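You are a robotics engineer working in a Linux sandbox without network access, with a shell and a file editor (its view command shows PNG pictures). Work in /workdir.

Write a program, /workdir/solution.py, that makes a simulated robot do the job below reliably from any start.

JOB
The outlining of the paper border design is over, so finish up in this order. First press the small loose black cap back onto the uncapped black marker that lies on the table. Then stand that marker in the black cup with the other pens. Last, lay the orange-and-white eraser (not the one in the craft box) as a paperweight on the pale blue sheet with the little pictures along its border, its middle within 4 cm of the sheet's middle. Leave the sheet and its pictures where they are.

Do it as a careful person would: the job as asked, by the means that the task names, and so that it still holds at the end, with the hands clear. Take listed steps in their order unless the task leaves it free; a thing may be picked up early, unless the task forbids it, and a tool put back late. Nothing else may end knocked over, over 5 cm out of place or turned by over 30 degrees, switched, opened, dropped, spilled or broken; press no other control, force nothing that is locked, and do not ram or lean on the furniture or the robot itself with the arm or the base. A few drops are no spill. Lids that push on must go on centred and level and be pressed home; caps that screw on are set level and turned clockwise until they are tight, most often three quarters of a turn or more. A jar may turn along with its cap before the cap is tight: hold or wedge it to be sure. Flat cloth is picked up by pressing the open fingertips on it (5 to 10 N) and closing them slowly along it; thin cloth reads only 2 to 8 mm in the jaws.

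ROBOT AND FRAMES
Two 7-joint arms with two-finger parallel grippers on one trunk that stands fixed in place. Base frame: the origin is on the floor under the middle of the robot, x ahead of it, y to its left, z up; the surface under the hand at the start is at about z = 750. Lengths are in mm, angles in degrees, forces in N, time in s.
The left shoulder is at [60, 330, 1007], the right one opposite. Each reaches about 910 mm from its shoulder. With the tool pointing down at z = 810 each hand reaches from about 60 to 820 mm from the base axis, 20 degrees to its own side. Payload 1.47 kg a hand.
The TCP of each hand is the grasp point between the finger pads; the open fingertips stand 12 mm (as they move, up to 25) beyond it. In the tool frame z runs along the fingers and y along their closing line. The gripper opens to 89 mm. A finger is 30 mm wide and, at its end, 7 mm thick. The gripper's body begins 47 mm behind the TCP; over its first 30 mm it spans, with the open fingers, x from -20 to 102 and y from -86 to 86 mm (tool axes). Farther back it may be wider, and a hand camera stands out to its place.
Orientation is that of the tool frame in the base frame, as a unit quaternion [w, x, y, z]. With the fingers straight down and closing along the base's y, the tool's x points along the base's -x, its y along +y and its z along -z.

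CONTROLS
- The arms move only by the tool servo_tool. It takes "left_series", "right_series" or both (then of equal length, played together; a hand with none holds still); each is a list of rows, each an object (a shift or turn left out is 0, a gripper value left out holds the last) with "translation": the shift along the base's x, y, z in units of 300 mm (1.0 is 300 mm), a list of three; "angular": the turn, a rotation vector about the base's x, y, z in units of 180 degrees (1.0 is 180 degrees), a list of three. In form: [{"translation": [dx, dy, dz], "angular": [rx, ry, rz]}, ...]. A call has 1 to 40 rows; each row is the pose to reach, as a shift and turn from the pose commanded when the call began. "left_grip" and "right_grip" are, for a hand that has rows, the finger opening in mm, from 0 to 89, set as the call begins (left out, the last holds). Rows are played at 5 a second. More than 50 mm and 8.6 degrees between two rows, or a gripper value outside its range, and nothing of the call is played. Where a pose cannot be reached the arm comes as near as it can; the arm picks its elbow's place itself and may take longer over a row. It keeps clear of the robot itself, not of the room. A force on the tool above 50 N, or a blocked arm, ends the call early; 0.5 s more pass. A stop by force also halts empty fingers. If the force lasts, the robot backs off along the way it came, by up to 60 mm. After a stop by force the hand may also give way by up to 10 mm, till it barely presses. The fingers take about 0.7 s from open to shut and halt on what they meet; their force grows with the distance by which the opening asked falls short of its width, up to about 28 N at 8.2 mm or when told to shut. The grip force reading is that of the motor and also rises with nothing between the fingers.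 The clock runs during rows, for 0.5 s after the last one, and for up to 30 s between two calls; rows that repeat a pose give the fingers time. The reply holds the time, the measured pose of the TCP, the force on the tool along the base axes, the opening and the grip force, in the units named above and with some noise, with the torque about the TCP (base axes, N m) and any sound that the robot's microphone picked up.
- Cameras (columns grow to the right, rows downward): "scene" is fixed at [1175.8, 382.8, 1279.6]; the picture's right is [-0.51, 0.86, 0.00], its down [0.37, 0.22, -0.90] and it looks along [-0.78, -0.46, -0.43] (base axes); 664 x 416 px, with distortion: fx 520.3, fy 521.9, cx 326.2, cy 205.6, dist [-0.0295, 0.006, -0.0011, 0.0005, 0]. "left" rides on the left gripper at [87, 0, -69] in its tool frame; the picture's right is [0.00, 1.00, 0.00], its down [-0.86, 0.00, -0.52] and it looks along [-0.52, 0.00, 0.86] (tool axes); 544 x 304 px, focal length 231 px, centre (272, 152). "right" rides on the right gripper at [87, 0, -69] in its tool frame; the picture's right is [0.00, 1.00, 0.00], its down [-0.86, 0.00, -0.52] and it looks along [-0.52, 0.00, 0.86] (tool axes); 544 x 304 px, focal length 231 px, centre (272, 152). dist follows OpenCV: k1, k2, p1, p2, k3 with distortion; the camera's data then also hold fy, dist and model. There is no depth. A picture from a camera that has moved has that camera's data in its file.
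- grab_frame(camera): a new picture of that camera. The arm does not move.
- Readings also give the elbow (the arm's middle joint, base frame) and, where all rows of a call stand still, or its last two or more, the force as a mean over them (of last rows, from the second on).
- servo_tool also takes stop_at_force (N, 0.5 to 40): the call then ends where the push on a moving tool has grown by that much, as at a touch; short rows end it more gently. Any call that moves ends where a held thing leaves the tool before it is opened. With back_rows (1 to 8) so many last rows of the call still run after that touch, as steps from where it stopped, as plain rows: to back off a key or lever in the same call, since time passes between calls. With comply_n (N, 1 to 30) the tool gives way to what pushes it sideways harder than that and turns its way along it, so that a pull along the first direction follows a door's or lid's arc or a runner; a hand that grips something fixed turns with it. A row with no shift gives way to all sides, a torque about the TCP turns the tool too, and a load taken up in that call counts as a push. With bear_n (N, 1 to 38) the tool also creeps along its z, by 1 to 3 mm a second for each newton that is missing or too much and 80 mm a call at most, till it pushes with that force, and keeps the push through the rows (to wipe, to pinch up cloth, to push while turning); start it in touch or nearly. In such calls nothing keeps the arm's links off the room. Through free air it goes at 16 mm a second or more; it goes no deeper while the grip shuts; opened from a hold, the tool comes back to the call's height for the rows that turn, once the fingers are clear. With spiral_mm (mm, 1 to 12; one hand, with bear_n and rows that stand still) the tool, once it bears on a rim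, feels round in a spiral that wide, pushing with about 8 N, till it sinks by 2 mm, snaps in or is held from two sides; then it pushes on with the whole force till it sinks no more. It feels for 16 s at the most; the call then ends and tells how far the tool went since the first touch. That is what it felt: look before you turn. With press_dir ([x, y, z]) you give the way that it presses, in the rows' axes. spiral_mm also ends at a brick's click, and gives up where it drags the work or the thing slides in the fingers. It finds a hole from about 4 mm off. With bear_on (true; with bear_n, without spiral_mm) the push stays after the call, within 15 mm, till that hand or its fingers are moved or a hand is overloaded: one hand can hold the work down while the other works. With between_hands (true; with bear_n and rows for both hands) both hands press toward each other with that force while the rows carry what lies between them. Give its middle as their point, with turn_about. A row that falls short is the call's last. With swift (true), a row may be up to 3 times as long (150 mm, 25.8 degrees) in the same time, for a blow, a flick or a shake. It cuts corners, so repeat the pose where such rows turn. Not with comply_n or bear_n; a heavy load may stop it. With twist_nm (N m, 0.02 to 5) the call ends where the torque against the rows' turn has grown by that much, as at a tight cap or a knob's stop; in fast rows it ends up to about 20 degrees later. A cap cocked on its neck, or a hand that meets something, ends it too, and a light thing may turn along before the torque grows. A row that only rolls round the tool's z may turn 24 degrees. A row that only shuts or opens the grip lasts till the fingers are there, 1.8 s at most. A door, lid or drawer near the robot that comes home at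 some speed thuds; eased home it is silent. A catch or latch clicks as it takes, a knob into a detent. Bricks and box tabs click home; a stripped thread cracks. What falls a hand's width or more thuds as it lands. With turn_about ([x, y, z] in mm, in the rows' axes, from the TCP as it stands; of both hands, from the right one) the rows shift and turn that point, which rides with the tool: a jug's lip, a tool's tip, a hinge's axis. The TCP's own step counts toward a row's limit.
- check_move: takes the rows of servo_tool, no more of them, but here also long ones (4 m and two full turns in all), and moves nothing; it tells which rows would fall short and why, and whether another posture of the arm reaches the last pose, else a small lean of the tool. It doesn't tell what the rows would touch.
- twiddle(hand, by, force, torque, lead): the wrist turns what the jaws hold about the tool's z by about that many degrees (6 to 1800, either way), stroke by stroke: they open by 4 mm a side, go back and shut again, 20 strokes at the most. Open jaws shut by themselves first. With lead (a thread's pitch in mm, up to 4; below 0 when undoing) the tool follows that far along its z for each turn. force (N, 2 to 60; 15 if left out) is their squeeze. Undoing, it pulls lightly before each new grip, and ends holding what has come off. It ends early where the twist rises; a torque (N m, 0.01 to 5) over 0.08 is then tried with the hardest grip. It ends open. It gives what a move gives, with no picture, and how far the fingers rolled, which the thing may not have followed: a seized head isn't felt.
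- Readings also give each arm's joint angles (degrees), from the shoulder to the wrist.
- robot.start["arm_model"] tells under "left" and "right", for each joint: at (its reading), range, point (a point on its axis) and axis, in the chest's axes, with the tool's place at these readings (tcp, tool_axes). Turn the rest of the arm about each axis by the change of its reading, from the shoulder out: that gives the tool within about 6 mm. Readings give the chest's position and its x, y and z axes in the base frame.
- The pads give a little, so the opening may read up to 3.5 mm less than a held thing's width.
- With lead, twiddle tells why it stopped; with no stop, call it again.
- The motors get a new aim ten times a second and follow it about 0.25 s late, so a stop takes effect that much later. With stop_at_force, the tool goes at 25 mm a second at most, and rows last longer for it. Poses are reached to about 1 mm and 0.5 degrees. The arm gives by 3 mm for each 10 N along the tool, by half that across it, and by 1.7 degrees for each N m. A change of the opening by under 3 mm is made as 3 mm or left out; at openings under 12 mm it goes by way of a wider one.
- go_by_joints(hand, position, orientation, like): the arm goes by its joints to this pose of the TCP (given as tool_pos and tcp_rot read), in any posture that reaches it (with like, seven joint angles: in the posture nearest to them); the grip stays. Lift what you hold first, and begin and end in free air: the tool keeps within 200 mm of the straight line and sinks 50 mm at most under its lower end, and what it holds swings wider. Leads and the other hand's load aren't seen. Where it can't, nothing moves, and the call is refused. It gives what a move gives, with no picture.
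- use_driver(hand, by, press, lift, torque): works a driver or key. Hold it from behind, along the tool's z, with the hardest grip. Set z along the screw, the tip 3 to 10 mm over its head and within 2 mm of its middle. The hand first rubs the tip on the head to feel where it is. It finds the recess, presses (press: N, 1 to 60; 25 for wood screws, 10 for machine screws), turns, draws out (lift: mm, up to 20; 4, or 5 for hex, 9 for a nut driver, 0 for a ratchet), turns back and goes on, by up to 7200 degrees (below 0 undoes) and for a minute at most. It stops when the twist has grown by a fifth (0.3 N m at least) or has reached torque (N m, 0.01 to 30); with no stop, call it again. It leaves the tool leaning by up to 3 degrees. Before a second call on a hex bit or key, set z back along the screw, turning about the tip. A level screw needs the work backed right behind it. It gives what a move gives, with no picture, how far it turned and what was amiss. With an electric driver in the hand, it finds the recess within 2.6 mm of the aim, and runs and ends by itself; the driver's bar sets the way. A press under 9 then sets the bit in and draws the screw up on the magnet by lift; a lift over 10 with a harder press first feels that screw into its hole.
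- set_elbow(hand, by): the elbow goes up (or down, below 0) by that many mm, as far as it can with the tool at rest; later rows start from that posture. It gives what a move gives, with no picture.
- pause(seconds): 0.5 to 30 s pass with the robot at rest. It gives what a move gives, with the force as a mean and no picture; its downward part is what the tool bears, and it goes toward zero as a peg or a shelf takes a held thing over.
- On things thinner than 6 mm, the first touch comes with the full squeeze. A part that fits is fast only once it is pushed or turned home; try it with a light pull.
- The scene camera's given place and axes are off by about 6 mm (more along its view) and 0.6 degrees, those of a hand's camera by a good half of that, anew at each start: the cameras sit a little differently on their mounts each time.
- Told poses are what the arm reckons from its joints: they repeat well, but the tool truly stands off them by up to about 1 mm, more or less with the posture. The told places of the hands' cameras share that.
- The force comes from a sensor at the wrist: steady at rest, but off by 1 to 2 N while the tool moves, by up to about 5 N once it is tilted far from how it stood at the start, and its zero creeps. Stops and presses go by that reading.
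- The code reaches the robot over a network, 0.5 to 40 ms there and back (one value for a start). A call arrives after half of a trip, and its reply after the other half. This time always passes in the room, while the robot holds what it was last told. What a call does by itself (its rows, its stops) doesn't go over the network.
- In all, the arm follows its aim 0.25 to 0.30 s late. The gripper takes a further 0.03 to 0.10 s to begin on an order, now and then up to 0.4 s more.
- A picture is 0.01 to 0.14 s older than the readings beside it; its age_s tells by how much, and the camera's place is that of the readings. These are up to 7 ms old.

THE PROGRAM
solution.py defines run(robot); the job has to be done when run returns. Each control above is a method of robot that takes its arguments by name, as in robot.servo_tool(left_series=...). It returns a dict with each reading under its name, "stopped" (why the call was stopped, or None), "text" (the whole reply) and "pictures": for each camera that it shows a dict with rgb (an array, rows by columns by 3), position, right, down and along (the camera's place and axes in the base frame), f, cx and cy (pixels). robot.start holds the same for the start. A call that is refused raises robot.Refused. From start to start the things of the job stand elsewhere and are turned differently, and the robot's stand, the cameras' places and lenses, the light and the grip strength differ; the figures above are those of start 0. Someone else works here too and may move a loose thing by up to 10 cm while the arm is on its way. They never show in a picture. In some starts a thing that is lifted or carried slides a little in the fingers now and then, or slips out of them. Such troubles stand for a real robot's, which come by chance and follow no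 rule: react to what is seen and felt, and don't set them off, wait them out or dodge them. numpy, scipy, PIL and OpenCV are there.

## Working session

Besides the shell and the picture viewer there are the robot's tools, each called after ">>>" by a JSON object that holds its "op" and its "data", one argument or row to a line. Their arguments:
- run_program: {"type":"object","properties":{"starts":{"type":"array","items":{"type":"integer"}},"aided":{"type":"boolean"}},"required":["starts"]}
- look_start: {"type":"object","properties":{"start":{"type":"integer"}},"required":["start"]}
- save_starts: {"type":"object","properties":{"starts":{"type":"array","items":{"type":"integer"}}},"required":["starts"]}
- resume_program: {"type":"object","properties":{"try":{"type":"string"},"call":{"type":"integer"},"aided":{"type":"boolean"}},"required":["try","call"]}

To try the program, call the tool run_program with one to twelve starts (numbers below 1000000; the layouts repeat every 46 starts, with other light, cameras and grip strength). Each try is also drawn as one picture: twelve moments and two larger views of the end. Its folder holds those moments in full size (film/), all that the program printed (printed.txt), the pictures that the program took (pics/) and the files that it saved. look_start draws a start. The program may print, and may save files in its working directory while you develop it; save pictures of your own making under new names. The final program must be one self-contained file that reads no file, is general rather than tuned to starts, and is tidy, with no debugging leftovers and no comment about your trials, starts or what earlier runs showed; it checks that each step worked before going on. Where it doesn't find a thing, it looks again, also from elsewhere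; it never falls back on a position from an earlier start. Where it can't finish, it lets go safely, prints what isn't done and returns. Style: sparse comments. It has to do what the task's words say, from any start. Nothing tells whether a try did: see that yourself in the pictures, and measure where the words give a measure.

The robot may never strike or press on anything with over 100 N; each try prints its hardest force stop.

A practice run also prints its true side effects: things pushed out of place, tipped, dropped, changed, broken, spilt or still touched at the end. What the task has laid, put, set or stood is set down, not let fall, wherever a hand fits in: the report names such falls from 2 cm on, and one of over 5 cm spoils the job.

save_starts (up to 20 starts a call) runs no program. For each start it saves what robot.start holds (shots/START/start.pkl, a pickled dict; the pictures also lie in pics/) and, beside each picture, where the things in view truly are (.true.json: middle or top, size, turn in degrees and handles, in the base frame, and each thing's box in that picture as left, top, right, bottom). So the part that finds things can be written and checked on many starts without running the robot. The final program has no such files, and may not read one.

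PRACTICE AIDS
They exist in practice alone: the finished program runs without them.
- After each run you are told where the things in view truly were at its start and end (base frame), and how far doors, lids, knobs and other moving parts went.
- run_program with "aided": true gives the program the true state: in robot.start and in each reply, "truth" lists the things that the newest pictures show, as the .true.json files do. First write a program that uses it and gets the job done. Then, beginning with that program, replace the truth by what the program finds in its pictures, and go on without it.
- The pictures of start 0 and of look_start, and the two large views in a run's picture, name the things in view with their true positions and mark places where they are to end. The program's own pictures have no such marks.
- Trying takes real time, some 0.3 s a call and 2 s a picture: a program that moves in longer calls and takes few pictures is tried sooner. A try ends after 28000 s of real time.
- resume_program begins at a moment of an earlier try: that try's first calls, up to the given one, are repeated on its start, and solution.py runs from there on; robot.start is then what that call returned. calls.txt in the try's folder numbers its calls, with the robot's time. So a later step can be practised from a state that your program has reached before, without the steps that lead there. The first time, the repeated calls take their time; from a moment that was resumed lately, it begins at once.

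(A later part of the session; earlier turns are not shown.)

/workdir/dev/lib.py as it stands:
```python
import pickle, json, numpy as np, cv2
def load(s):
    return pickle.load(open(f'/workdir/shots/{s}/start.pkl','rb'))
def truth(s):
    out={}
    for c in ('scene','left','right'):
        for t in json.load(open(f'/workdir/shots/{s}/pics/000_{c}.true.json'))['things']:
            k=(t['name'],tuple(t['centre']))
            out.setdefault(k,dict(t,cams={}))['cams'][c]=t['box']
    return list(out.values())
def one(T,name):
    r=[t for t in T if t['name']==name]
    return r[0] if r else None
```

```bash
cd /workdir; sed -i "s/t\['box'\]/t.get('box')/" dev/lib.py; cat > dev/summ.py <<'E'
import sys; sys.path.insert(0,'dev')
from lib import *
names={}
for s in range(60):
    T=truth(s); d=load(s)
    for t in T: names[t['name']]=names.get(t['name'],0)+1
    o=f"{s:2d} "
    for n in ['permanent marker','permanent marker cap','pen cup','eraser','border sheet']:
        t=one(T,n)
        if t is None: o+=f"| {n} NONE "; continue
        o+=f"| {[int(x) for x in t['centre']]} y{t.get('yaw','')} t{t.get('tilt','')} {''.join(k[0] for k in t['cams'] if t['cams'][k])} "
    print(o)
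print(names)
for s in range(60):
    T=truth(s); d=load(s)
    print(s,d['left_tool_pos'],d['right_tool_pos'],d['pictures']['scene']['position'],[one(T,n)['size'] for n in ['permanent marker','permanent marker cap','pen cup','eraser'] if one(T,n)])
E
python3 dev/summ.py
```

```text
 0 | [387, 230, 756] y90.0 t90 slr | [400, 50, 767] y90.0 t0 slr | [589, -91, 796] y-167.0 t0 slr | [335, -53, 756] y114.0 t0 slr | [787, -106, 750] y t slr 
 1 | [387, 280, 756] y90.0 t90 slr | [400, 100, 767] y90.0 t0 slr | [659, -108, 796] y166.0 t0 slr | [509, 52, 756] y57.0 t0 slr | [787, -56, 750] y t slr 
 2 | [387, 230, 756] y90.0 t90 slr | [400, 50, 767] y90.0 t0 slr | [563, 71, 796] y-124.0 t0 slr | [497, -73, 756] y-90.0 t0 slr | [787, -106, 750] y t slr 
 3 | [387, 230, 756] y90.0 t90 slr | [400, 50, 767] y90.0 t0 slr | [595, 62, 796] y-63.0 t0 slr | [318, -55, 756] y-137.0 t0 slr | [787, -106, 750] y t slr 
 4 | [387, 280, 756] y90.0 t90 sl | [400, 100, 767] y90.0 t0 slr | [655, -78, 796] y0.0 t0 slr | [256, -154, 756] y123.0 t0 s | [787, -56, 750] y t slr 
 5 | [387, 230, 756] y90.0 t90 slr | permanent marker cap NONE | [553, -20, 796] y98.0 t0 slr | [339, 61, 756] y59.0 t0 slr | [787, -105, 750] y t slr 
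 6 | [387, 230, 756] y90.0 t90 slr | [400, 50, 767] y90.0 t0 slr | [592, 16, 796] y-142.0 t0 slr | [468, 117, 756] y32.0 t0 slr | [787, -106, 750] y t slr 
 7 | [437, 180, 756] y90.0 t90 slr | permanent marker cap NONE | [595, -218, 796] y72.0 t0 slr | [388, -132, 756] y96.0 t0 slr | [837, -155, 750] y t slr 
 8 | [387, 230, 756] y90.0 t90 slr | [400, 50, 767] y90.0 t0 slr | [567, 9, 796] y87.0 t0 slr | [548, -222, 756] y-11.0 t0 slr | [787, -106, 750] y t slr 
 9 | [387, 230, 756] y90.0 t90 slr | permanent marker cap NONE | [462, -132, 796] y118.0 t0 slr | [569, -118, 756] y-4.0 t0 slr | [787, -106, 750] y t slr 
10 | [387, 230, 756] y90.0 t90 sl | [400, 50, 767] y90.0 t0 slr | [623, -57, 796] y50.0 t0 slr | [304, -196, 756] y-107.0 t0 sl | [787, -105, 750] y t slr 
11 | [437, 230, 756] y90.0 t90 slr | [450, 50, 767] y90.0 t0 slr | [612, -82, 796] y22.0 t0 slr | [370, -207, 756] y30.0 t0 slr | [837, -105, 750] y t slr 
12 | [387, 280, 756] y90.0 t90 slr | permanent marker cap NONE | [555, -128, 796] y-21.0 t0 slr | [429, -4, 756] y66.0 t0 slr | [787, -55, 750] y t slr 
13 | [387, 230, 756] y90.0 t90 slr | permanent marker cap NONE | [580, 100, 796] y-19.0 t0 slr | [610, -175, 756] y100.0 t0 slr | [787, -106, 750] y t slr 
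14 | [437, 230, 756] y90.0 t90 slr | permanent marker cap NONE | [588, -76, 796] y168.0 t0 slr | [544, 7, 756] y-161.0 t0 slr | [837, -106, 750] y t slr 
15 | [387, 230, 756] y90.0 t90 slr | permanent marker cap NONE | [503, 49, 796] y-80.0 t0 slr | [378, -85, 756] y-12.0 t0 slr | [787, -105, 750] y t slr 
16 | [437, 230, 756] y90.0 t90 slr | permanent marker cap NONE | [547, -90, 796] y-16.0 t0 slr | [563, 30, 756] y-128.0 t0 slr | [837, -105, 750] y t slr 
17 | [437, 230, 756] y90.0 t90 slr | [450, 50, 767] y90.0 t0 slr | [704, -132, 796] y-49.0 t0 slr | [500, -213, 756] y-178.0 t0 slr | [837, -106, 750] y t slr 
18 | [387, 230, 756] y90.0 t90 sl | [400, 50, 767] y90.0 t0 slr | [613, -80, 796] y-54.0 t0 slr | [233, -168, 756] y-74.0 t0 s | [787, -105, 750] y t slr 
19 | [437, 230, 756] y90.0 t90 slr | [450, 50, 767] y90.0 t0 slr | [590, -39, 796] y-44.0 t0 slr | [476, -110, 756] y-120.0 t0 slr | [837, -106, 750] y t slr 
20 | [387, 230, 756] y90.0 t90 slr | [400, 50, 767] y90.0 t0 slr | [622, 21, 796] y-117.0 t0 slr | [514, 35, 756] y-107.0 t0 slr | [787, -106, 750] y t slr 
21 | [387, 280, 756] y90.0 t90 slr | [400, 100, 767] y90.0 t0 slr | [588, -149, 796] y107.0 t0 slr | [399, -79, 756] y82.0 t0 slr | [787, -55, 750] y t slr 
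22 | [387, 180, 756] y90.0 t90 slr | [400, 0, 767] y90.0 t0 slr | [553, 67, 796] y-60.0 t0 slr | [431, -234, 756] y36.0 t0 slr | [787, -155, 750] y t slr 
23 | [387, 230, 756] y90.0 t90 slr | permanent marker cap NONE | [484, 49, 796] y65.0 t0 slr | [268, -100, 756] y-120.0 t0 sl | [787, -106, 750] y t slr 
24 | [387, 230, 756] y90.0 t90 slr | [400, 50, 767] y90.0 t0 lr | [617, 85, 796] y-59.0 t0 slr | [324, -175, 756] y-23.0 t0 slr | [787, -105, 750] y t slr 
25 | [387, 230, 756] y90.0 t90 slr | [400, 50, 767] y90.0 t0 slr | [637, -159, 796] y134.0 t0 slr | [463, 77, 756] y-61.0 t0 slr | [787, -106, 750] y t slr 
26 | [387, 180, 756] y90.0 t90 slr | permanent marker cap NONE | [625, -182, 796] y32.0 t0 slr | [547, -10, 756] y12.0 t0 slr | [787, -155, 750] y t slr 
27 | [387, 230, 756] y90.0 t90 slr | [400, 50, 767] y90.0 t0 slr | [635, -109, 796] y172.0 t0 slr | [559, -221, 756] y-51.0 t0 slr | [787, -106, 750] y t slr 
28 | [387, 230, 756] y90.0 t90 slr | permanent marker cap NONE | [507, -195, 796] y48.0 t0 slr | [264, -123, 756] y-64.0 t0 slr | [787, -106, 750] y t slr 
29 | [437, 230, 756] y90.0 t90 slr | [450, 50, 767] y90.0 t0 slr | [657, 130, 796] y82.0 t0 slr | [542, -97, 756] y33.0 t0 slr | [837, -106, 750] y t slr 
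30 | [387, 180, 756] y90.0 t90 slr | permanent marker cap NONE | [508, 72, 796] y-3.0 t0 slr | [234, -165, 756] y57.0 t0 s | [787, -156, 750] y t slr 
31 | [387, 280, 756] y90.0 t90 slr | permanent marker cap NONE | [522, 173, 796] y45.0 t0 slr | [488, 72, 756] y-170.0 t0 slr | [787, -56, 750] y t slr 
32 | [387, 280, 756] y90.0 t90 slr | permanent marker cap NONE | [439, -105, 796] y-66.0 t0 slr | [255, -71, 756] y140.0 t0 slr | [787, -55, 750] y t slr 
33 | [387, 180, 756] y90.0 t90 slr | permanent marker cap NONE | [482, 8, 796] y13.0 t0 slr | [665, -170, 756] y126.0 t0 slr | [787, -155, 750] y t slr 
34 | [387, 180, 756] y90.0 t90 slr | permanent marker cap NONE | [506, 88, 796] y-85.0 t0 slr | [269, -97, 756] y19.0 t0 slr | [787, -156, 750] y t slr 
35 | [387, 230, 756] y90.0 t90 slr | [400, 50, 767] y90.0 t0 slr | [609, 81, 796] y-69.0 t0 slr | [423, -136, 756] y111.0 t0 slr | [787, -106, 750] y t slr 
36 | [437, 180, 756] y90.0 t90 slr | [450, 0, 767] y90.0 t0 slr | [618, -121, 796] y-127.0 t0 slr | [662, 30, 756] y-120.0 t0 slr | [837, -156, 750] y t slr 
37 | [387, 280, 756] y90.0 t90 slr | [400, 100, 767] y90.0 t0 lr | [573, 99, 796] y-86.0 t0 slr | [507, -19, 756] y-149.0 t0 slr | [787, -55, 750] y t slr 
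38 | [437, 230, 756] y90.0 t90 slr | [450, 50, 767] y90.0 t0 lr | [596, 18, 796] y-137.0 t0 slr | [590, -143, 756] y83.0 t0 slr | [837, -105, 750] y t slr 
39 | [387, 180, 756] y90.0 t90 slr | [400, 0, 767] y90.0 t0 slr | [670, -133, 796] y-170.0 t0 slr | [489, -214, 756] y84.0 t0 slr | [787, -156, 750] y t slr 
40 | [387, 230, 756] y90.0 t90 slr | permanent marker cap NONE | [571, 126, 796] y126.0 t0 slr | [360, -139, 756] y-101.0 t0 slr | [787, -106, 750] y t slr 
41 | [387, 180, 756] y90.0 t90 slr | permanent marker cap NONE | [555, 10, 796] y100.0 t0 slr | [459, 64, 756] y135.0 t0 slr | [787, -155, 750] y t slr 
42 | [387, 230, 756] y90.0 t90 slr | [400, 50, 767] y90.0 t0 slr | [577, 58, 796] y-147.0 t0 slr | [582, -74, 756] y86.0 t0 slr | [787, -106, 750] y t slr 
43 | [387, 230, 756] y90.0 t90 slr | [400, 50, 767] y90.0 t0 slr | [634, 100, 796] y64.0 t0 slr | [504, -94, 756] y-161.0 t0 slr | [787, -105, 750] y t slr 
44 | [437, 230, 756] y90.0 t90 slr | permanent marker cap NONE | [593, 202, 796] y3.0 t0 slr | [477, 115, 756] y35.0 t0 slr | [837, -106, 750] y t slr 
45 | [387, 230, 756] y90.0 t90 slr | permanent marker cap NONE | [569, 38, 796] y37.0 t0 slr | [306, -74, 756] y-152.0 t0 sl | [787, -105, 750] y t slr 
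46 | [387, 230, 756] y90.0 t90 slr | [400, 50, 767] y90.0 t0 slr | [589, -91, 796] y-167.0 t0 slr | [335, -53, 756] y114.0 t0 slr | [787, -106, 750] y t slr 
47 | [387, 280, 756] y90.0 t90 slr | [400, 100, 767] y90.0 t0 slr | [659, -108, 796] y166.0 t0 slr | [509, 52, 756] y57.0 t0 slr | [787, -55, 750] y t slr 
48 | [387, 230, 756] y90.0 t90 slr | [400, 50, 767] y90.0 t0 lr | [563, 71, 796] y-124.0 t0 slr | [497, -73, 756] y-90.0 t0 slr | [787, -105, 750] y t slr 
49 | [387, 230, 756] y90.0 t90 slr | [400, 50, 767] y90.0 t0 slr | [595, 62, 796] y-63.0 t0 slr | [318, -55, 756] y-137.0 t0 slr | [787, -106, 750] y t slr 
50 | [387, 280, 756] y90.0 t90 slr | [400, 100, 767] y90.0 t0 slr | [655, -78, 796] y0.0 t0 slr | [256, -154, 756] y123.0 t0 slr | [787, -56, 750] y t slr 
51 | [387, 230, 756] y90.0 t90 slr | permanent marker cap NONE | [553, -20, 796] y98.0 t0 slr | [339, 61, 756] y59.0 t0 slr | [787, -105, 750] y t slr 
52 | [387, 230, 756] y90.0 t90 slr | [400, 50, 767] y90.0 t0 slr | [592, 16, 796] y-142.0 t0 slr | [468, 117, 756] y32.0 t0 slr | [787, -105, 750] y t slr 
53 | [437, 180, 756] y90.0 t90 slr | [450, 0, 767] y90.0 t0 slr | [595, -218, 796] y72.0 t0 slr | [388, -132, 756] y96.0 t0 slr | [837, -155, 750] y t slr 
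54 | [387, 230, 756] y90.0 t90 slr | permanent marker cap NONE | [567, 9, 796] y87.0 t0 slr | [548, -222, 756] y-11.0 t0 slr | [787, -106, 750] y t slr 
55 | [387, 230, 756] y90.0 t90 slr | [400, 50, 767] y90.0 t0 slr | [462, -132, 796] y118.0 t0 slr | [569, -118, 756] y-4.0 t0 slr | [787, -106, 750] y t slr 
56 | [387, 230, 756] y90.0 t90 slr | permanent marker cap NONE | [623, -57, 796] y50.0 t0 slr | [304, -196, 756] y-107.0 t0 slr | [787, -105, 750] y t slr 
57 | [437, 230, 756] y90.0 t90 slr | [450, 50, 767] y90.0 t0 lr | [612, -82, 796] y22.0 t0 slr | [370, -207, 756] y30.0 t0 slr | [837, -105, 750] y t slr 
58 | [387, 280, 756] y90.0 t90 slr | [400, 100, 767] y90.0 t0 slr | [555, -128, 796] y-21.0 t0 slr | [429, -4, 756] y66.0 t0 slr | [787, -55, 750] y t slr 
59 | [387, 230, 756] y90.0 t90 slr | [400, 50, 767] y90.0 t0 slr | [580, 100, 796] y-19.0 t0 slr | [610, -175, 756] y100.0 t0 slr | [787, -105, 750] y t slr 
{'permanent marker': 60, 'pen cup': 60, 'eraser': 60, 'border sheet': 60, 'ballpoint pen cap': 58, 'gel pen cap': 59, 'felt pen cap': 177, 'permanent marker cap': 37, 'pencil': 37, 'highlighter cap': 58, 'whiteboard marker cap': 58, 'rubber roller': 6, 'paint marker cap': 59, 'lamp cut-out': 4, 'ballpoint pen': 14, 'gel pen': 12, 'paint marker': 17, 'felt pen': 78, 'whiteboard marker': 24, 'highlighter': 4}
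0 [408.6, 217.7, 1063.9] [354.3, -166.7, 1117.7] [1175.8  382.8 1279.6] [[11.0, 11.0, 134.0], [12.0, 12.0, 34.0], [84.0, 82.0, 92.0], [62.0, 22.0, 12.0]]
1 [353.8, 167.8, 1123.7] [378.6, -98.9, 1139.6] [1239.1 -172.6 1210.8] [[11.0, 11.0, 134.0], [12.0, 12.0, 34.0], [84.0, 82.0, 92.0], [62.0, 22.0, 12.0]]
2 [362.8, 147.2, 1101.3] [366.9, -135.8, 1096.2] [1283.  -130.8 1149.2] [[11.0, 11.0, 134.0], [12.0, 12.0, 34.0], [84.0, 82.0, 92.0], [62.0, 22.0, 12.0]]
3 [404.7, 225.5, 1073.7] [374.7, -114.1, 1102.7] [1371.8  812.6 1241.3] [[11.0, 11.0, 134.0], [12.0, 12.0, 34.0], [84.0, 82.0, 92.0], [62.0, 22.0, 12.0]]
4 [406.0, 222.0, 1077.5] [426.3, -180.2, 1053.7] [1070.7  621.8 1133.3] [[11.0, 11.0, 134.0], [12.0, 12.0, 34.0], [84.0, 82.0, 92.0], [62.0, 22.0, 12.0]]
5 [356.4, 161.5, 1161.1] [359.8, -154.6, 1091.7] [1274.2  193.7 1180. ] [[11.0, 11.0, 134.0], [84.0, 82.0, 92.0], [62.0, 22.0, 12.0]]
6 [393.4, 243.9, 1054.1] [378.7, -99.7, 1113.0] [1271.7  304.7 1125.7] [[11.0, 11.0, 134.0], [12.0, 12.0, 34.0], [84.0, 82.0, 92.0], [62.0, 22.0, 12.0]]
7 [373.0, 120.2, 1149.2] [421.4, -192.0, 1071.4] [1161.9  463.1 1213.2] [[11.0, 11.0, 134.0], [84.0, 82.0, 92.0], [62.0, 22.0, 12.0]]
8 [373.9, 115.5, 1095.4] [347.9, -179.6, 1148.4] [ 757.7 -770.  1177.4] [[11.0, 11.0, 134.0], [12.0, 12.0, 34.0], [84.0, 82.0, 92.0], [62.0, 22.0, 12.0]]
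9 [357.6, 160.3, 1153.3] [344.4, -186.5, 1128.6] [ 798.8  789.2 1151.3] [[11.0, 11.0, 134.0], [84.0, 82.0, 92.0], [62.0, 22.0, 12.0]]
10 [372.7, 120.3, 1078.4] [427.8, -249.0, 1087.2] [ 980.2  583.5 1301.4] [[11.0, 11.0, 134.0], [12.0, 12.0, 34.0], [84.0, 82.0, 92.0], [62.0, 22.0, 12.0]]
11 [376.2, 107.6, 1090.7] [363.1, -147.2, 1109.7] [ 973.5  716.  1092.7] [[11.0, 11.0, 134.0], [12.0, 12.0, 34.0], [84.0, 82.0, 92.0], [62.0, 22.0, 12.0]]
12 [360.8, 152.0, 1122.4] [376.4, -109.1, 1102.7] [1188.5  413.8 1202.3] [[11.0, 11.0, 134.0], [84.0, 82.0, 92.0], [62.0, 22.0, 12.0]]
13 [424.3, 183.4, 1064.8] [350.2, -174.9, 1144.9] [ 576.2 -808.6 1157. ] [[11.0, 11.0, 134.0], [84.0, 82.0, 92.0], [62.0, 22.0, 12.0]]
14 [350.0, 174.7, 1138.3] [354.3, -166.8, 1095.7] [ 830.5  809.4 1148.5] [[11.0, 11.0, 134.0], [84.0, 82.0, 92.0], [62.0, 22.0, 12.0]]
15 [334.5, 202.7, 1160.3] [424.0, -185.7, 1083.5] [ 581.8  861.  1103.8] [[11.0, 11.0, 134.0], [84.0, 82.0, 92.0], [62.0, 22.0, 12.0]]
16 [398.5, 235.5, 1111.0] [361.3, -152.2, 1133.6] [ 883.8  798.7 1135.4] [[11.0, 11.0, 134.0], [84.0, 82.0, 92.0], [62.0, 22.0, 12.0]]
17 [376.7, 106.6, 1127.2] [342.9, -188.5, 1148.5] [ 681.9 -776.6 1237.2] [[11.0, 11.0, 134.0], [12.0, 12.0, 34.0], [84.0, 82.0, 92.0], [62.0, 22.0, 12.0]]
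18 [438.7, 148.3, 1068.1] [400.4, -231.1, 1053.2] [ 850.2 -764.8 1111.5] [[11.0, 11.0, 134.0], [12.0, 12.0, 34.0], [84.0, 82.0, 92.0], [62.0, 22.0, 12.0]]
19 [426.5, 178.7, 1073.4] [352.9, -169.0, 1133.8] [ 865.3 -701.5 1229. ] [[11.0, 11.0, 134.0], [12.0, 12.0, 34.0], [84.0, 82.0, 92.0], [62.0, 22.0, 12.0]]
20 [402.9, 227.5, 1094.1] [378.0, -104.6, 1109.9] [1064.9 -978.  1176.8] [[11.0, 11.0, 134.0], [12.0, 12.0, 34.0], [84.0, 82.0, 92.0], [62.0, 22.0, 12.0]]
21 [368.9, 131.6, 1141.7] [357.2, -160.2, 1136.6] [ 712.1  840.4 1107.1] [[11.0, 11.0, 134.0], [12.0, 12.0, 34.0], [84.0, 82.0, 92.0], [62.0, 22.0, 12.0]]
22 [362.2, 149.7, 1162.3] [420.6, -192.1, 1081.2] [1168.6 -389.4 1274. ] [[11.0, 11.0, 134.0], [12.0, 12.0, 34.0], [84.0, 82.0, 92.0], [62.0, 22.0, 12.0]]
23 [348.4, 179.5, 1144.6] [447.2, -120.9, 1057.7] [ 467.  1286.8 1203.7] [[11.0, 11.0, 134.0], [84.0, 82.0, 92.0], [62.0, 22.0, 12.0]]
24 [352.7, 170.5, 1114.2] [373.5, -118.7, 1099.9] [1259.2  261.1 1117.7] [[11.0, 11.0, 134.0], [12.0, 12.0, 34.0], [84.0, 82.0, 92.0], [62.0, 22.0, 12.0]]
25 [420.9, 192.6, 1067.8] [350.9, -174.2, 1120.2] [1264.1 -231.9 1094.1] [[11.0, 11.0, 134.0], [12.0, 12.0, 34.0], [84.0, 82.0, 92.0], [62.0, 22.0, 12.0]]
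26 [359.3, 155.9, 1099.1] [393.9, -242.8, 1076.1] [1104.  -559.5 1134.2] [[11.0, 11.0, 134.0], [84.0, 82.0, 92.0], [62.0, 22.0, 12.0]]
27 [364.5, 142.4, 1104.5] [355.1, -165.3, 1155.9] [1244.6  -81.3 1299.8] [[11.0, 11.0, 134.0], [12.0, 12.0, 34.0], [84.0, 82.0, 92.0], [62.0, 22.0, 12.0]]
28 [361.0, 151.2, 1154.7] [357.7, -159.8, 1143.7] [1049.7  590.6 1138.9] [[11.0, 11.0, 134.0], [84.0, 82.0, 92.0], [62.0, 22.0, 12.0]]
29 [403.6, 227.2, 1073.4] [358.2, -158.4, 1135.6] [  93.5 -695.7 1139. ] [[11.0, 11.0, 134.0], [12.0, 12.0, 34.0], [84.0, 82.0, 92.0], [62.0, 22.0, 12.0]]
30 [376.6, 108.6, 1152.4] [369.7, -129.3, 1107.9] [1185.2  386.2 1204.8] [[11.0, 11.0, 134.0], [84.0, 82.0, 92.0], [62.0, 22.0, 12.0]]
31 [454.5, 375.3, 1056.7] [460.7, -41.7, 1117.3] [ 797.2 -627.2 1239.5] [[11.0, 11.0, 134.0], [84.0, 82.0, 92.0], [62.0, 22.0, 12.0]]
32 [362.2, 149.1, 1156.1] [367.5, -135.1, 1146.7] [ 651.4  871.8 1274.7] [[11.0, 11.0, 134.0], [84.0, 82.0, 92.0], [62.0, 22.0, 12.0]]
33 [358.7, 155.8, 1136.8] [363.8, -146.3, 1096.0] [ 683.   781.6 1242.9] [[11.0, 11.0, 134.0], [84.0, 82.0, 92.0], [62.0, 22.0, 12.0]]
34 [349.4, 177.0, 1117.4] [348.7, -177.3, 1117.3] [ 206.5  878.3 1124.2] [[11.0, 11.0, 134.0], [84.0, 82.0, 92.0], [62.0, 22.0, 12.0]]
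35 [363.7, 144.6, 1135.9] [368.4, -134.6, 1076.5] [ 812.6  762.8 1246.3] [[11.0, 11.0, 134.0], [12.0, 12.0, 34.0], [84.0, 82.0, 92.0], [62.0, 22.0, 12.0]]
36 [374.1, 116.2, 1149.7] [357.6, -159.8, 1147.3] [1228.   444.3 1156.1] [[11.0, 11.0, 134.0], [12.0, 12.0, 34.0], [84.0, 82.0, 92.0], [62.0, 22.0, 12.0]]
37 [350.9, 175.3, 1133.7] [386.3, -64.7, 1087.5] [1290.4  122.2 1192.6] [[11.0, 11.0, 134.0], [12.0, 12.0, 34.0], [84.0, 82.0, 92.0], [62.0, 22.0, 12.0]]
38 [344.7, 186.0, 1117.6] [363.0, -146.4, 1162.0] [1323.2   68.  1227.3] [[11.0, 11.0, 134.0], [12.0, 12.0, 34.0], [84.0, 82.0, 92.0], [62.0, 22.0, 12.0]]
39 [381.3, 89.6, 1142.7] [336.1, -200.8, 1153.8] [ 793.4  725.7 1233. ] [[11.0, 11.0, 134.0], [12.0, 12.0, 34.0], [84.0, 82.0, 92.0], [62.0, 22.0, 12.0]]
40 [392.4, 245.3, 1091.2] [356.4, -163.2, 1094.8] [ 939.2 -638.1 1201. ] [[11.0, 11.0, 134.0], [84.0, 82.0, 92.0], [62.0, 22.0, 12.0]]
41 [407.1, 220.1, 1061.2] [421.9, -189.8, 1053.7] [ 904.7  715.9 1222.3] [[11.0, 11.0, 134.0], [84.0, 82.0, 92.0], [62.0, 22.0, 12.0]]
42 [351.5, 172.6, 1112.9] [375.8, -108.9, 1154.2] [1140.8 1032.5 1225.3] [[11.0, 11.0, 134.0], [12.0, 12.0, 34.0], [84.0, 82.0, 92.0], [62.0, 22.0, 12.0]]
43 [363.5, 146.1, 1151.1] [378.7, -98.8, 1088.1] [1056.6 -489.1 1272.4] [[11.0, 11.0, 134.0], [12.0, 12.0, 34.0], [84.0, 82.0, 92.0], [62.0, 22.0, 12.0]]
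44 [393.8, 243.7, 1092.9] [385.7, -67.0, 1141.1] [1098.4 -508.2 1261. ] [[11.0, 11.0, 134.0], [84.0, 82.0, 92.0], [62.0, 22.0, 12.0]]
45 [345.3, 184.9, 1124.5] [437.9, -151.3, 1058.1] [ 777.9 -752.  1153.4] [[11.0, 11.0, 134.0], [84.0, 82.0, 92.0], [62.0, 22.0, 12.0]]
46 [406.1, 222.2, 1058.1] [353.6, -169.3, 1142.3] [ 768.3  802.9 1219.6] [[11.0, 11.0, 134.0], [12.0, 12.0, 34.0], [84.0, 82.0, 92.0], [62.0, 22.0, 12.0]]
47 [407.1, 220.2, 1077.8] [379.2, -97.0, 1128.5] [1048.3  652.8 1143.1] [[11.0, 11.0, 134.0], [12.0, 12.0, 34.0], [84.0, 82.0, 92.0], [62.0, 22.0, 12.0]]
48 [363.0, 146.6, 1098.2] [371.1, -127.3, 1081.1] [1299.   189.4 1122.8] [[11.0, 11.0, 134.0], [12.0, 12.0, 34.0], [84.0, 82.0, 92.0], [62.0, 22.0, 12.0]]
49 [361.4, 150.1, 1129.4] [378.0, -100.4, 1125.4] [ 751.3  866.7 1144.4] [[11.0, 11.0, 134.0], [12.0, 12.0, 34.0], [84.0, 82.0, 92.0], [62.0, 22.0, 12.0]]
50 [359.7, 155.1, 1162.1] [357.1, -160.8, 1160.1] [1050.6  650.9 1110.2] [[11.0, 11.0, 134.0], [12.0, 12.0, 34.0], [84.0, 82.0, 92.0], [62.0, 22.0, 12.0]]
51 [355.2, 164.2, 1133.3] [368.9, -130.4, 1123.1] [ 831.1  773.5 1283. ] [[11.0, 11.0, 134.0], [84.0, 82.0, 92.0], [62.0, 22.0, 12.0]]
52 [357.2, 161.0, 1111.2] [384.1, -75.9, 1154.5] [1135.5  499.9 1258.5] [[11.0, 11.0, 134.0], [12.0, 12.0, 34.0], [84.0, 82.0, 92.0], [62.0, 22.0, 12.0]]
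53 [375.8, 112.6, 1069.3] [330.2, -210.9, 1161.7] [ 193.  -813.4 1198.3] [[11.0, 11.0, 134.0], [12.0, 12.0, 34.0], [84.0, 82.0, 92.0], [62.0, 22.0, 12.0]]
54 [428.8, 175.0, 1072.5] [368.5, -131.3, 1118.8] [ 916.2  660.8 1242.8] [[11.0, 11.0, 134.0], [84.0, 82.0, 92.0], [62.0, 22.0, 12.0]]
55 [414.1, 205.8, 1091.7] [338.7, -196.1, 1159.8] [ 984.2  678.6 1117.7] [[11.0, 11.0, 134.0], [12.0, 12.0, 34.0], [84.0, 82.0, 92.0], [62.0, 22.0, 12.0]]
56 [367.1, 134.3, 1146.2] [417.2, -200.1, 1058.3] [ 961.7 -659.7 1164.6] [[11.0, 11.0, 134.0], [84.0, 82.0, 92.0], [62.0, 22.0, 12.0]]
57 [435.1, 158.3, 1070.1] [364.3, -144.3, 1118.3] [1203.  -377.9 1267.7] [[11.0, 11.0, 134.0], [12.0, 12.0, 34.0], [84.0, 82.0, 92.0], [62.0, 22.0, 12.0]]
58 [394.7, 243.2, 1061.2] [362.7, -146.2, 1084.0] [ 993.4  655.8 1229.2] [[11.0, 11.0, 134.0], [12.0, 12.0, 34.0], [84.0, 82.0, 92.0], [62.0, 22.0, 12.0]]
59 [341.5, 191.7, 1129.0] [363.9, -143.9, 1094.8] [ 853.2  754.1 1119.7] [[11.0, 11.0, 134.0], [12.0, 12.0, 34.0], [84.0, 82.0, 92.0], [62.0, 22.0, 12.0]]
```

```bash
cd /workdir; cat > dev/mont.py <<'E'
import sys; sys.path.insert(0,'dev')
from lib import *
ss=[int(a) for a in sys.argv[2:]]
rows=[]
for s in ss:
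    d=load(s)['pictures']
    sc=cv2.resize(d['scene']['rgb'],(485,304),interpolation=cv2.INTER_AREA)
    r=np.hstack([sc,d['left']['rgb'],d['right']['rgb']]).copy()
    cv2.putText(r,str(s),(5,20),0,0.7,(0,255,0),2)
    rows.append(r)
cv2.imwrite(sys.argv[1],np.vstack(rows)[:,:,::-1])
E
python3 dev/mont.py pics/m0.png 1 2 3 5; python3 dev/mont.py pics/m1.png 7 9 13 15;  python3 dev/mont.py pics/m2.png 23 29 31 33
```

```text
(no output)
```

View /workdir/pics/m0.png

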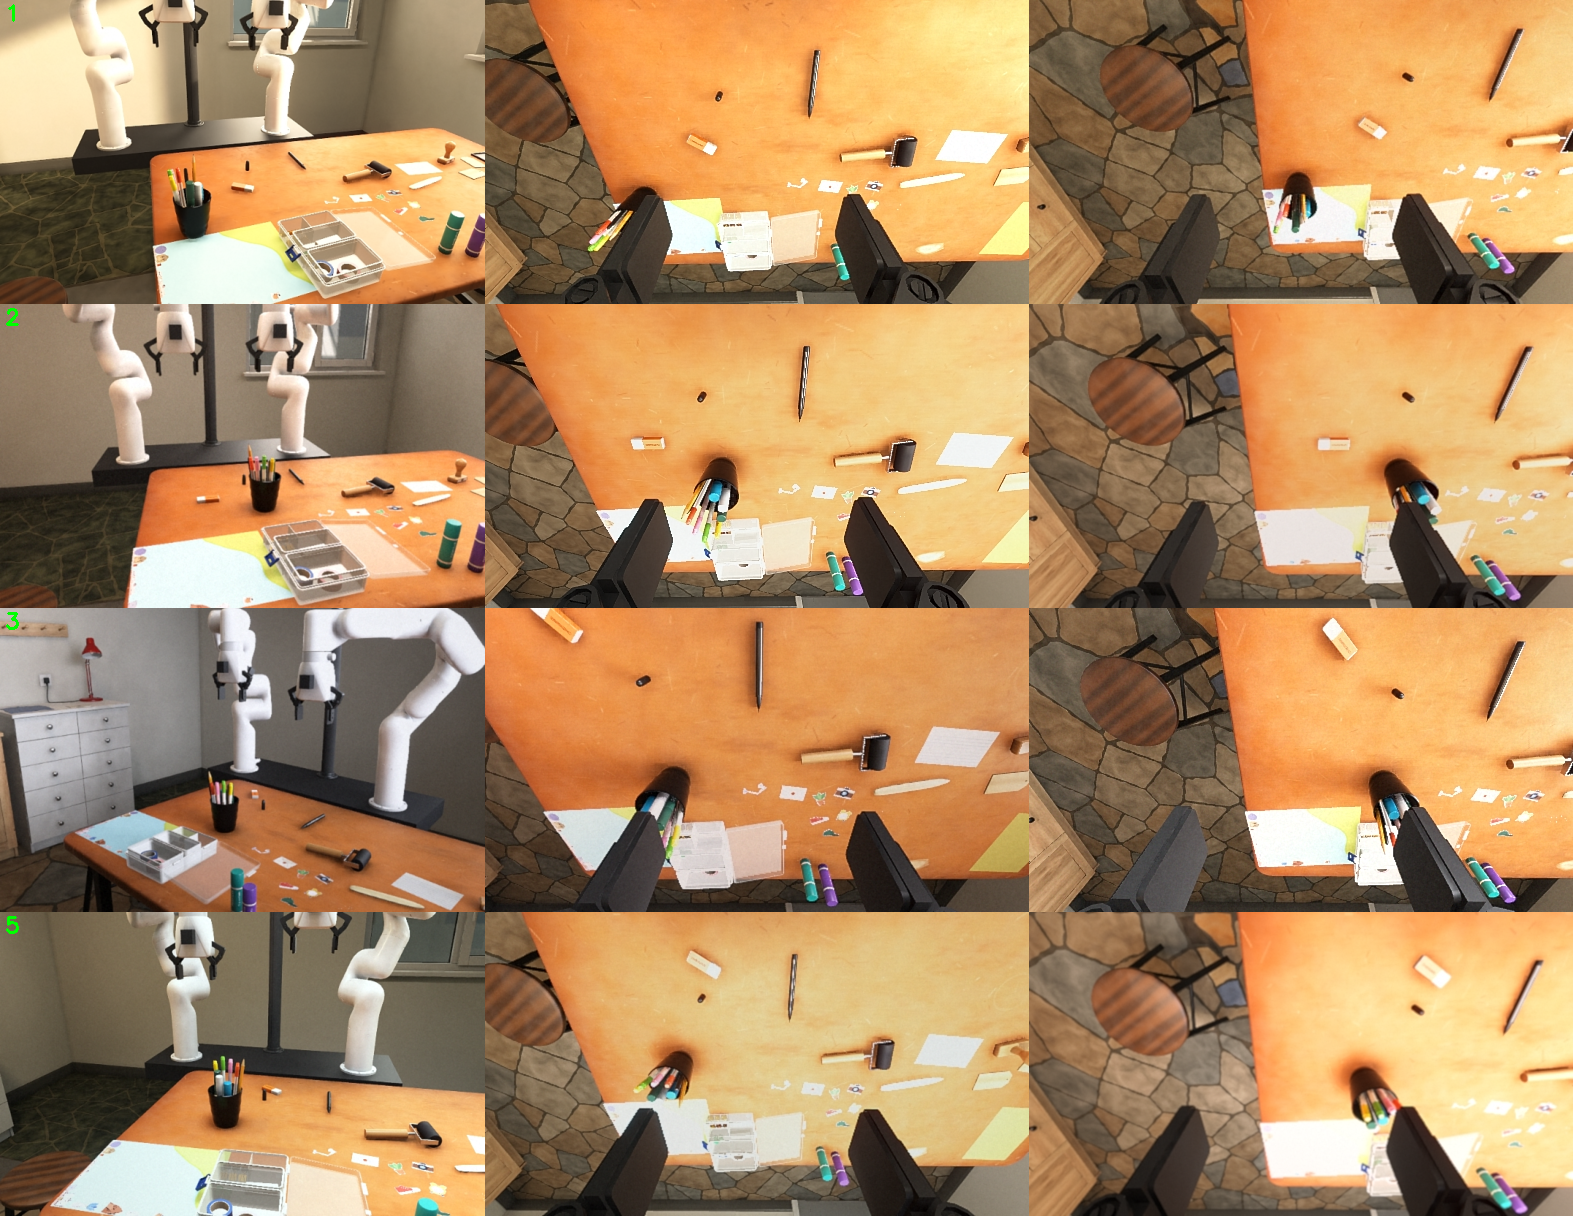

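View /workdir/pics/m1.png

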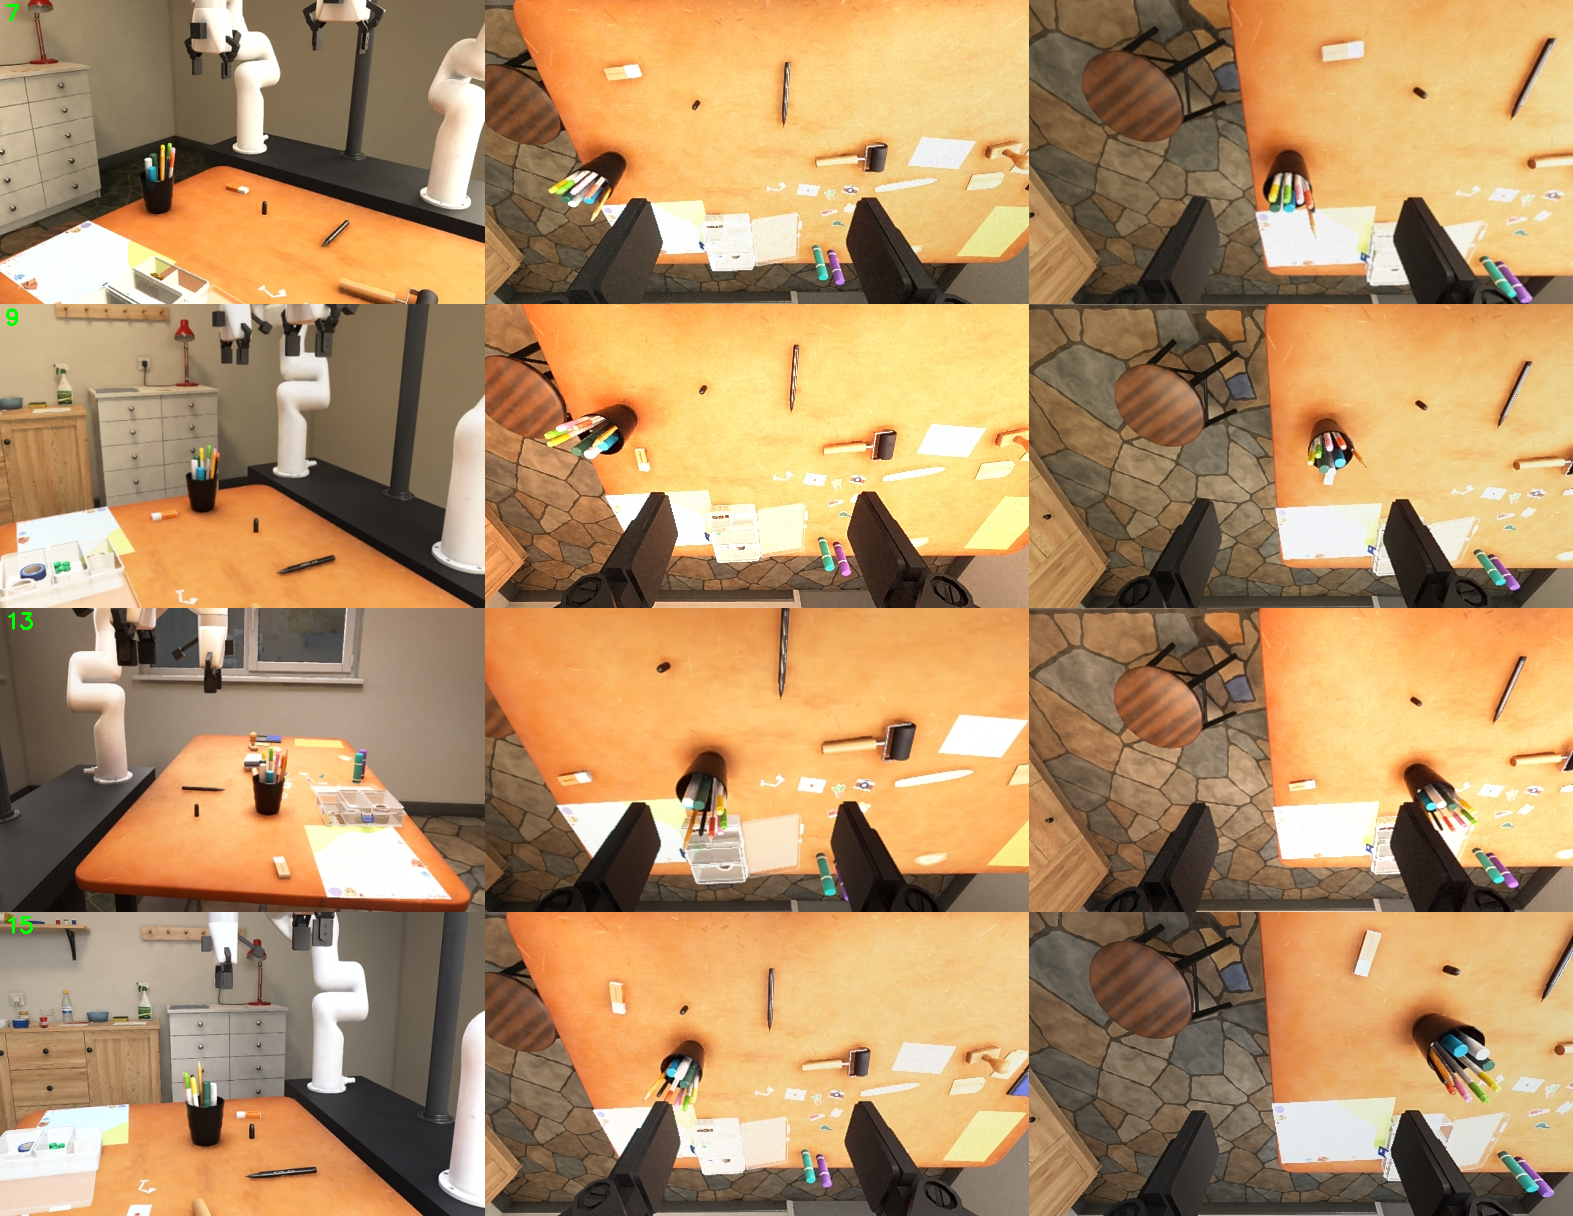

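View /workdir/pics/m2.png

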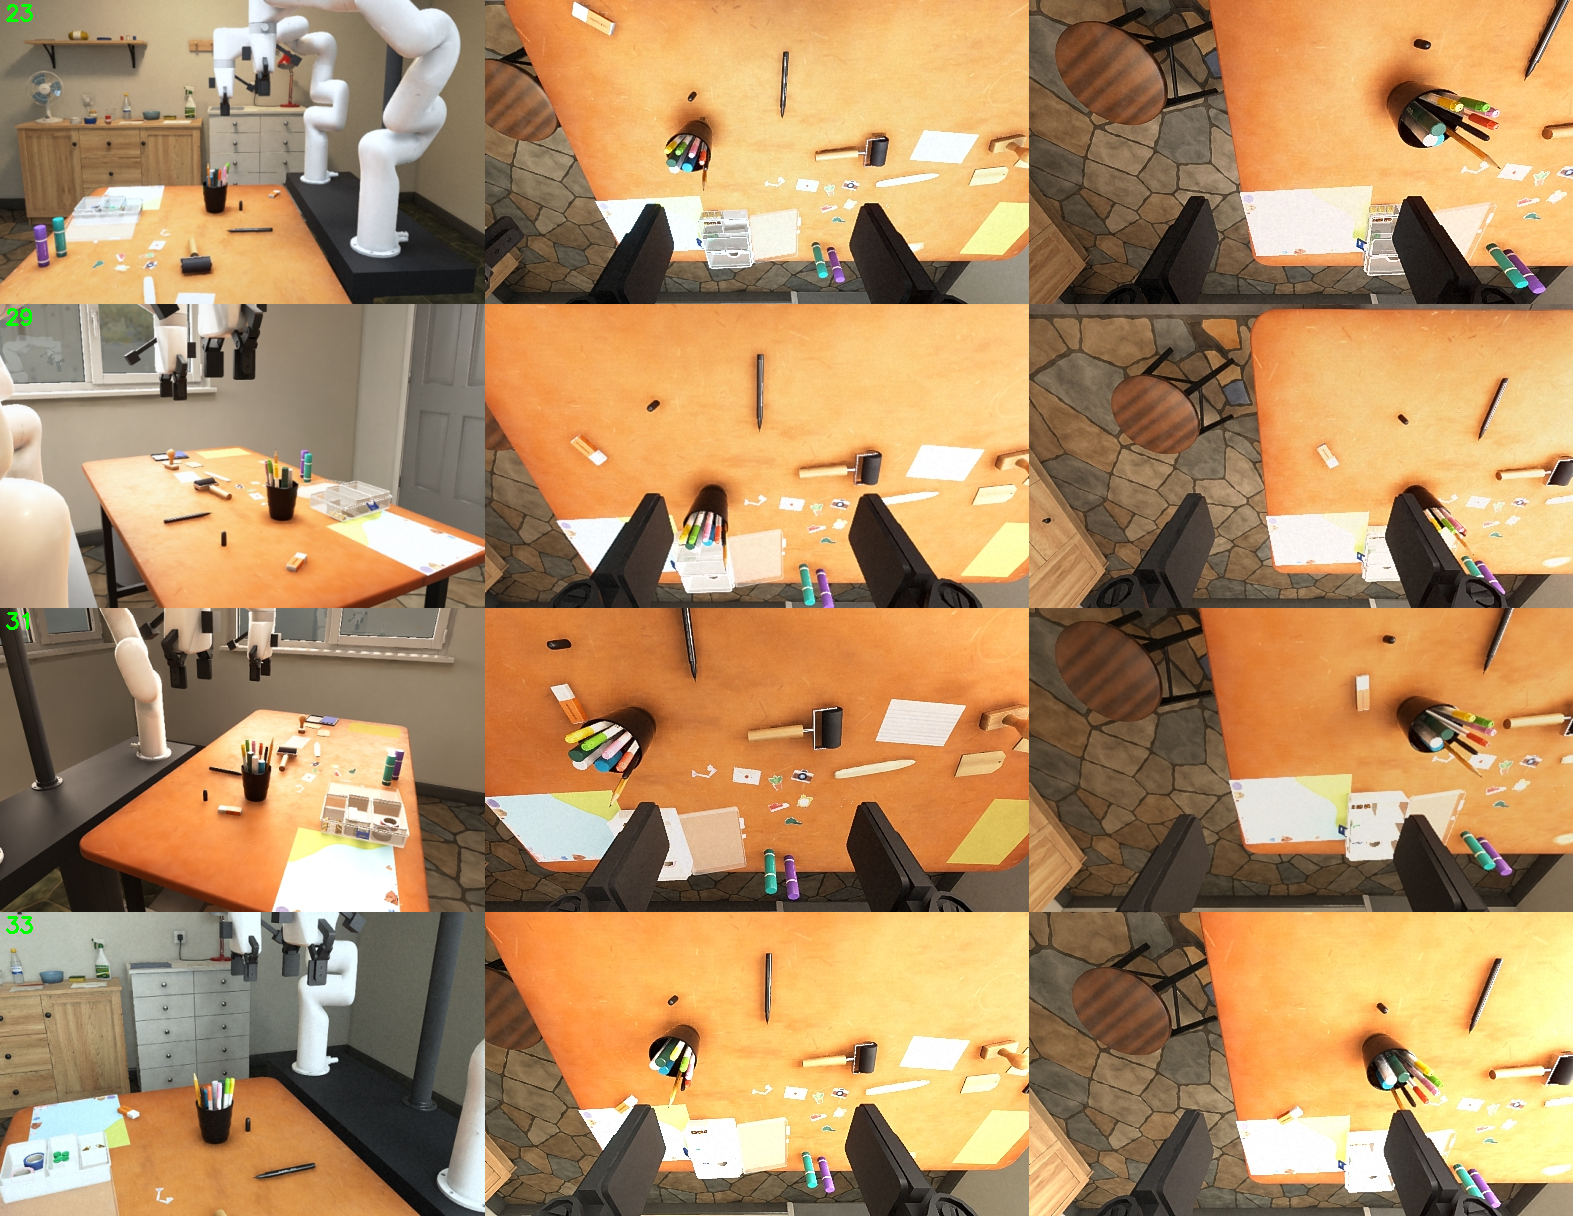

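```bash
cd /workdir; cat > dev/base.py <<'E'
import numpy as np, cv2, pickle, time
from scipy.spatial.transform import Rotation as Rot

def unit(v):
    v=np.asarray(v,float); return v/np.linalg.norm(v)
def rot(axis,deg):
    return Rot.from_rotvec(unit(axis)*np.radians(deg)).as_matrix()
X,Y,Z=np.eye(3)
DOWN=np.diag([-1.,1,-1])
def down(yaw=0,tilt=0):
    return rot(Z,yaw)@rot(Y,tilt)@DOWN
class Bot:
    def __init__(s,robot):
        s.r=robot; s.last=robot.start; s.cmd={h:s.pose(h) for h in('left','right')}; s.n=0; s.log=[]
    def pose(s,h):
        q=s.last[h+'_tcp_rot']
        return np.array(s.last[h+'_tool_pos'],float),Rot.from_quat([*q[1:],q[0]]).as_matrix()
    def rows(s,h,p,R,step=35,turn=7):
        p0,R0=s.cmd[h]; d=np.array(p,float)-p0; w=Rot.from_matrix(R@R0.T).as_rotvec(degrees=True)
        n=max(1,int(np.ceil(max(np.linalg.norm(d)/step,np.linalg.norm(w)/turn))))
        return [dict(translation=list(d*k/n/300),angular=list(w*k/n/180)) for k in range(1,n+1)]
    def move(s,h,p=None,R=None,grip=None,step=35,turn=7,hold=1,quiet=False,**kw):
        p=s.cmd[h][0] if p is None else np.array(p,float); R=s.cmd[h][1] if R is None else R
        rows=s.rows(h,p,R,step,turn); rows+=[rows[-1]]*hold
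        a={h+'_series':rows}
        if grip is not None:a[h+'_grip']=grip
        s.last=s.r.servo_tool(**a,**kw)
        s.cmd[h]=s.pose(h) if s.last['stopped'] else (p,R)
        q,Q=s.pose(h)
        if not quiet: print(h,'t',s.last['clock'],'err',np.round(q-p,1),round(np.degrees(Rot.from_matrix(Q@R.T).magnitude()),1),'F',s.last[h+'_wrist_force'],'w',s.last[h+'_gripper_width'],s.last[h+'_grasp_force'],'j',s.last[h+'_joint angles'],s.last['stopped'])
        return s.last
    def look(s,c,name=None):
        r=s.r.grab_frame(camera=c); s.log.append((name,c,r,{h:s.pose(h) for h in('left','right')},s.last)); return r['pictures'][c]
    def save(s,f='log.pkl'):
        pickle.dump(s.log,open(f,'wb'))
def true(rep,name):
    for t in rep['truth']:
        if t['name']==name: return t
E
cat > dev/e1.py <<'E'
def run(robot):
    b=Bot(robot)
    print(robot.start.keys()); print(robot.start['truth'])
    cap=np.array(true(robot.start,'permanent marker cap')['centre']); mk=np.array(true(robot.start,'permanent marker')['centre']); cup=np.array(true(robot.start,'pen cup')['centre'])
    r=b.move('right',[300,-300,1100])
    print(r.keys()); print(r['text']); print(r['pictures'].keys())
    b.move('left',mk+[30,0,80]); b.look('left')
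    print(b.log[-1][2].keys(), b.log[-1][2]['text'])
    b.move('left',mk+[30,0,30]); b.look('left')
    b.move('left',cap+[30,0,100]); b.look('left')
    b.move('left',cap+[0,0,40]); b.look('left')
    b.move('left',cap+[60,0,40]); b.look('left')
    b.move('left',cap+[0,0,100],down(0,25)); b.look('left')
    b.move('left',[300,250,1050],down())
    b.move('right',cup+[0,0,200],down()); b.look('right')
    b.move('right',cup+[80,0,200],down()); b.look('right')
    b.move('right',cup+[40,0,170],down(0,31)); b.look('right')
    b.move('right',cup+[40,0,250],down(0,31)); b.look('right')
    b.move('right',[750,-100,1000],down()); b.look('right')
    b.save()
E
cat dev/base.py dev/e1.py > solution.py
```

```text
(no output)
```

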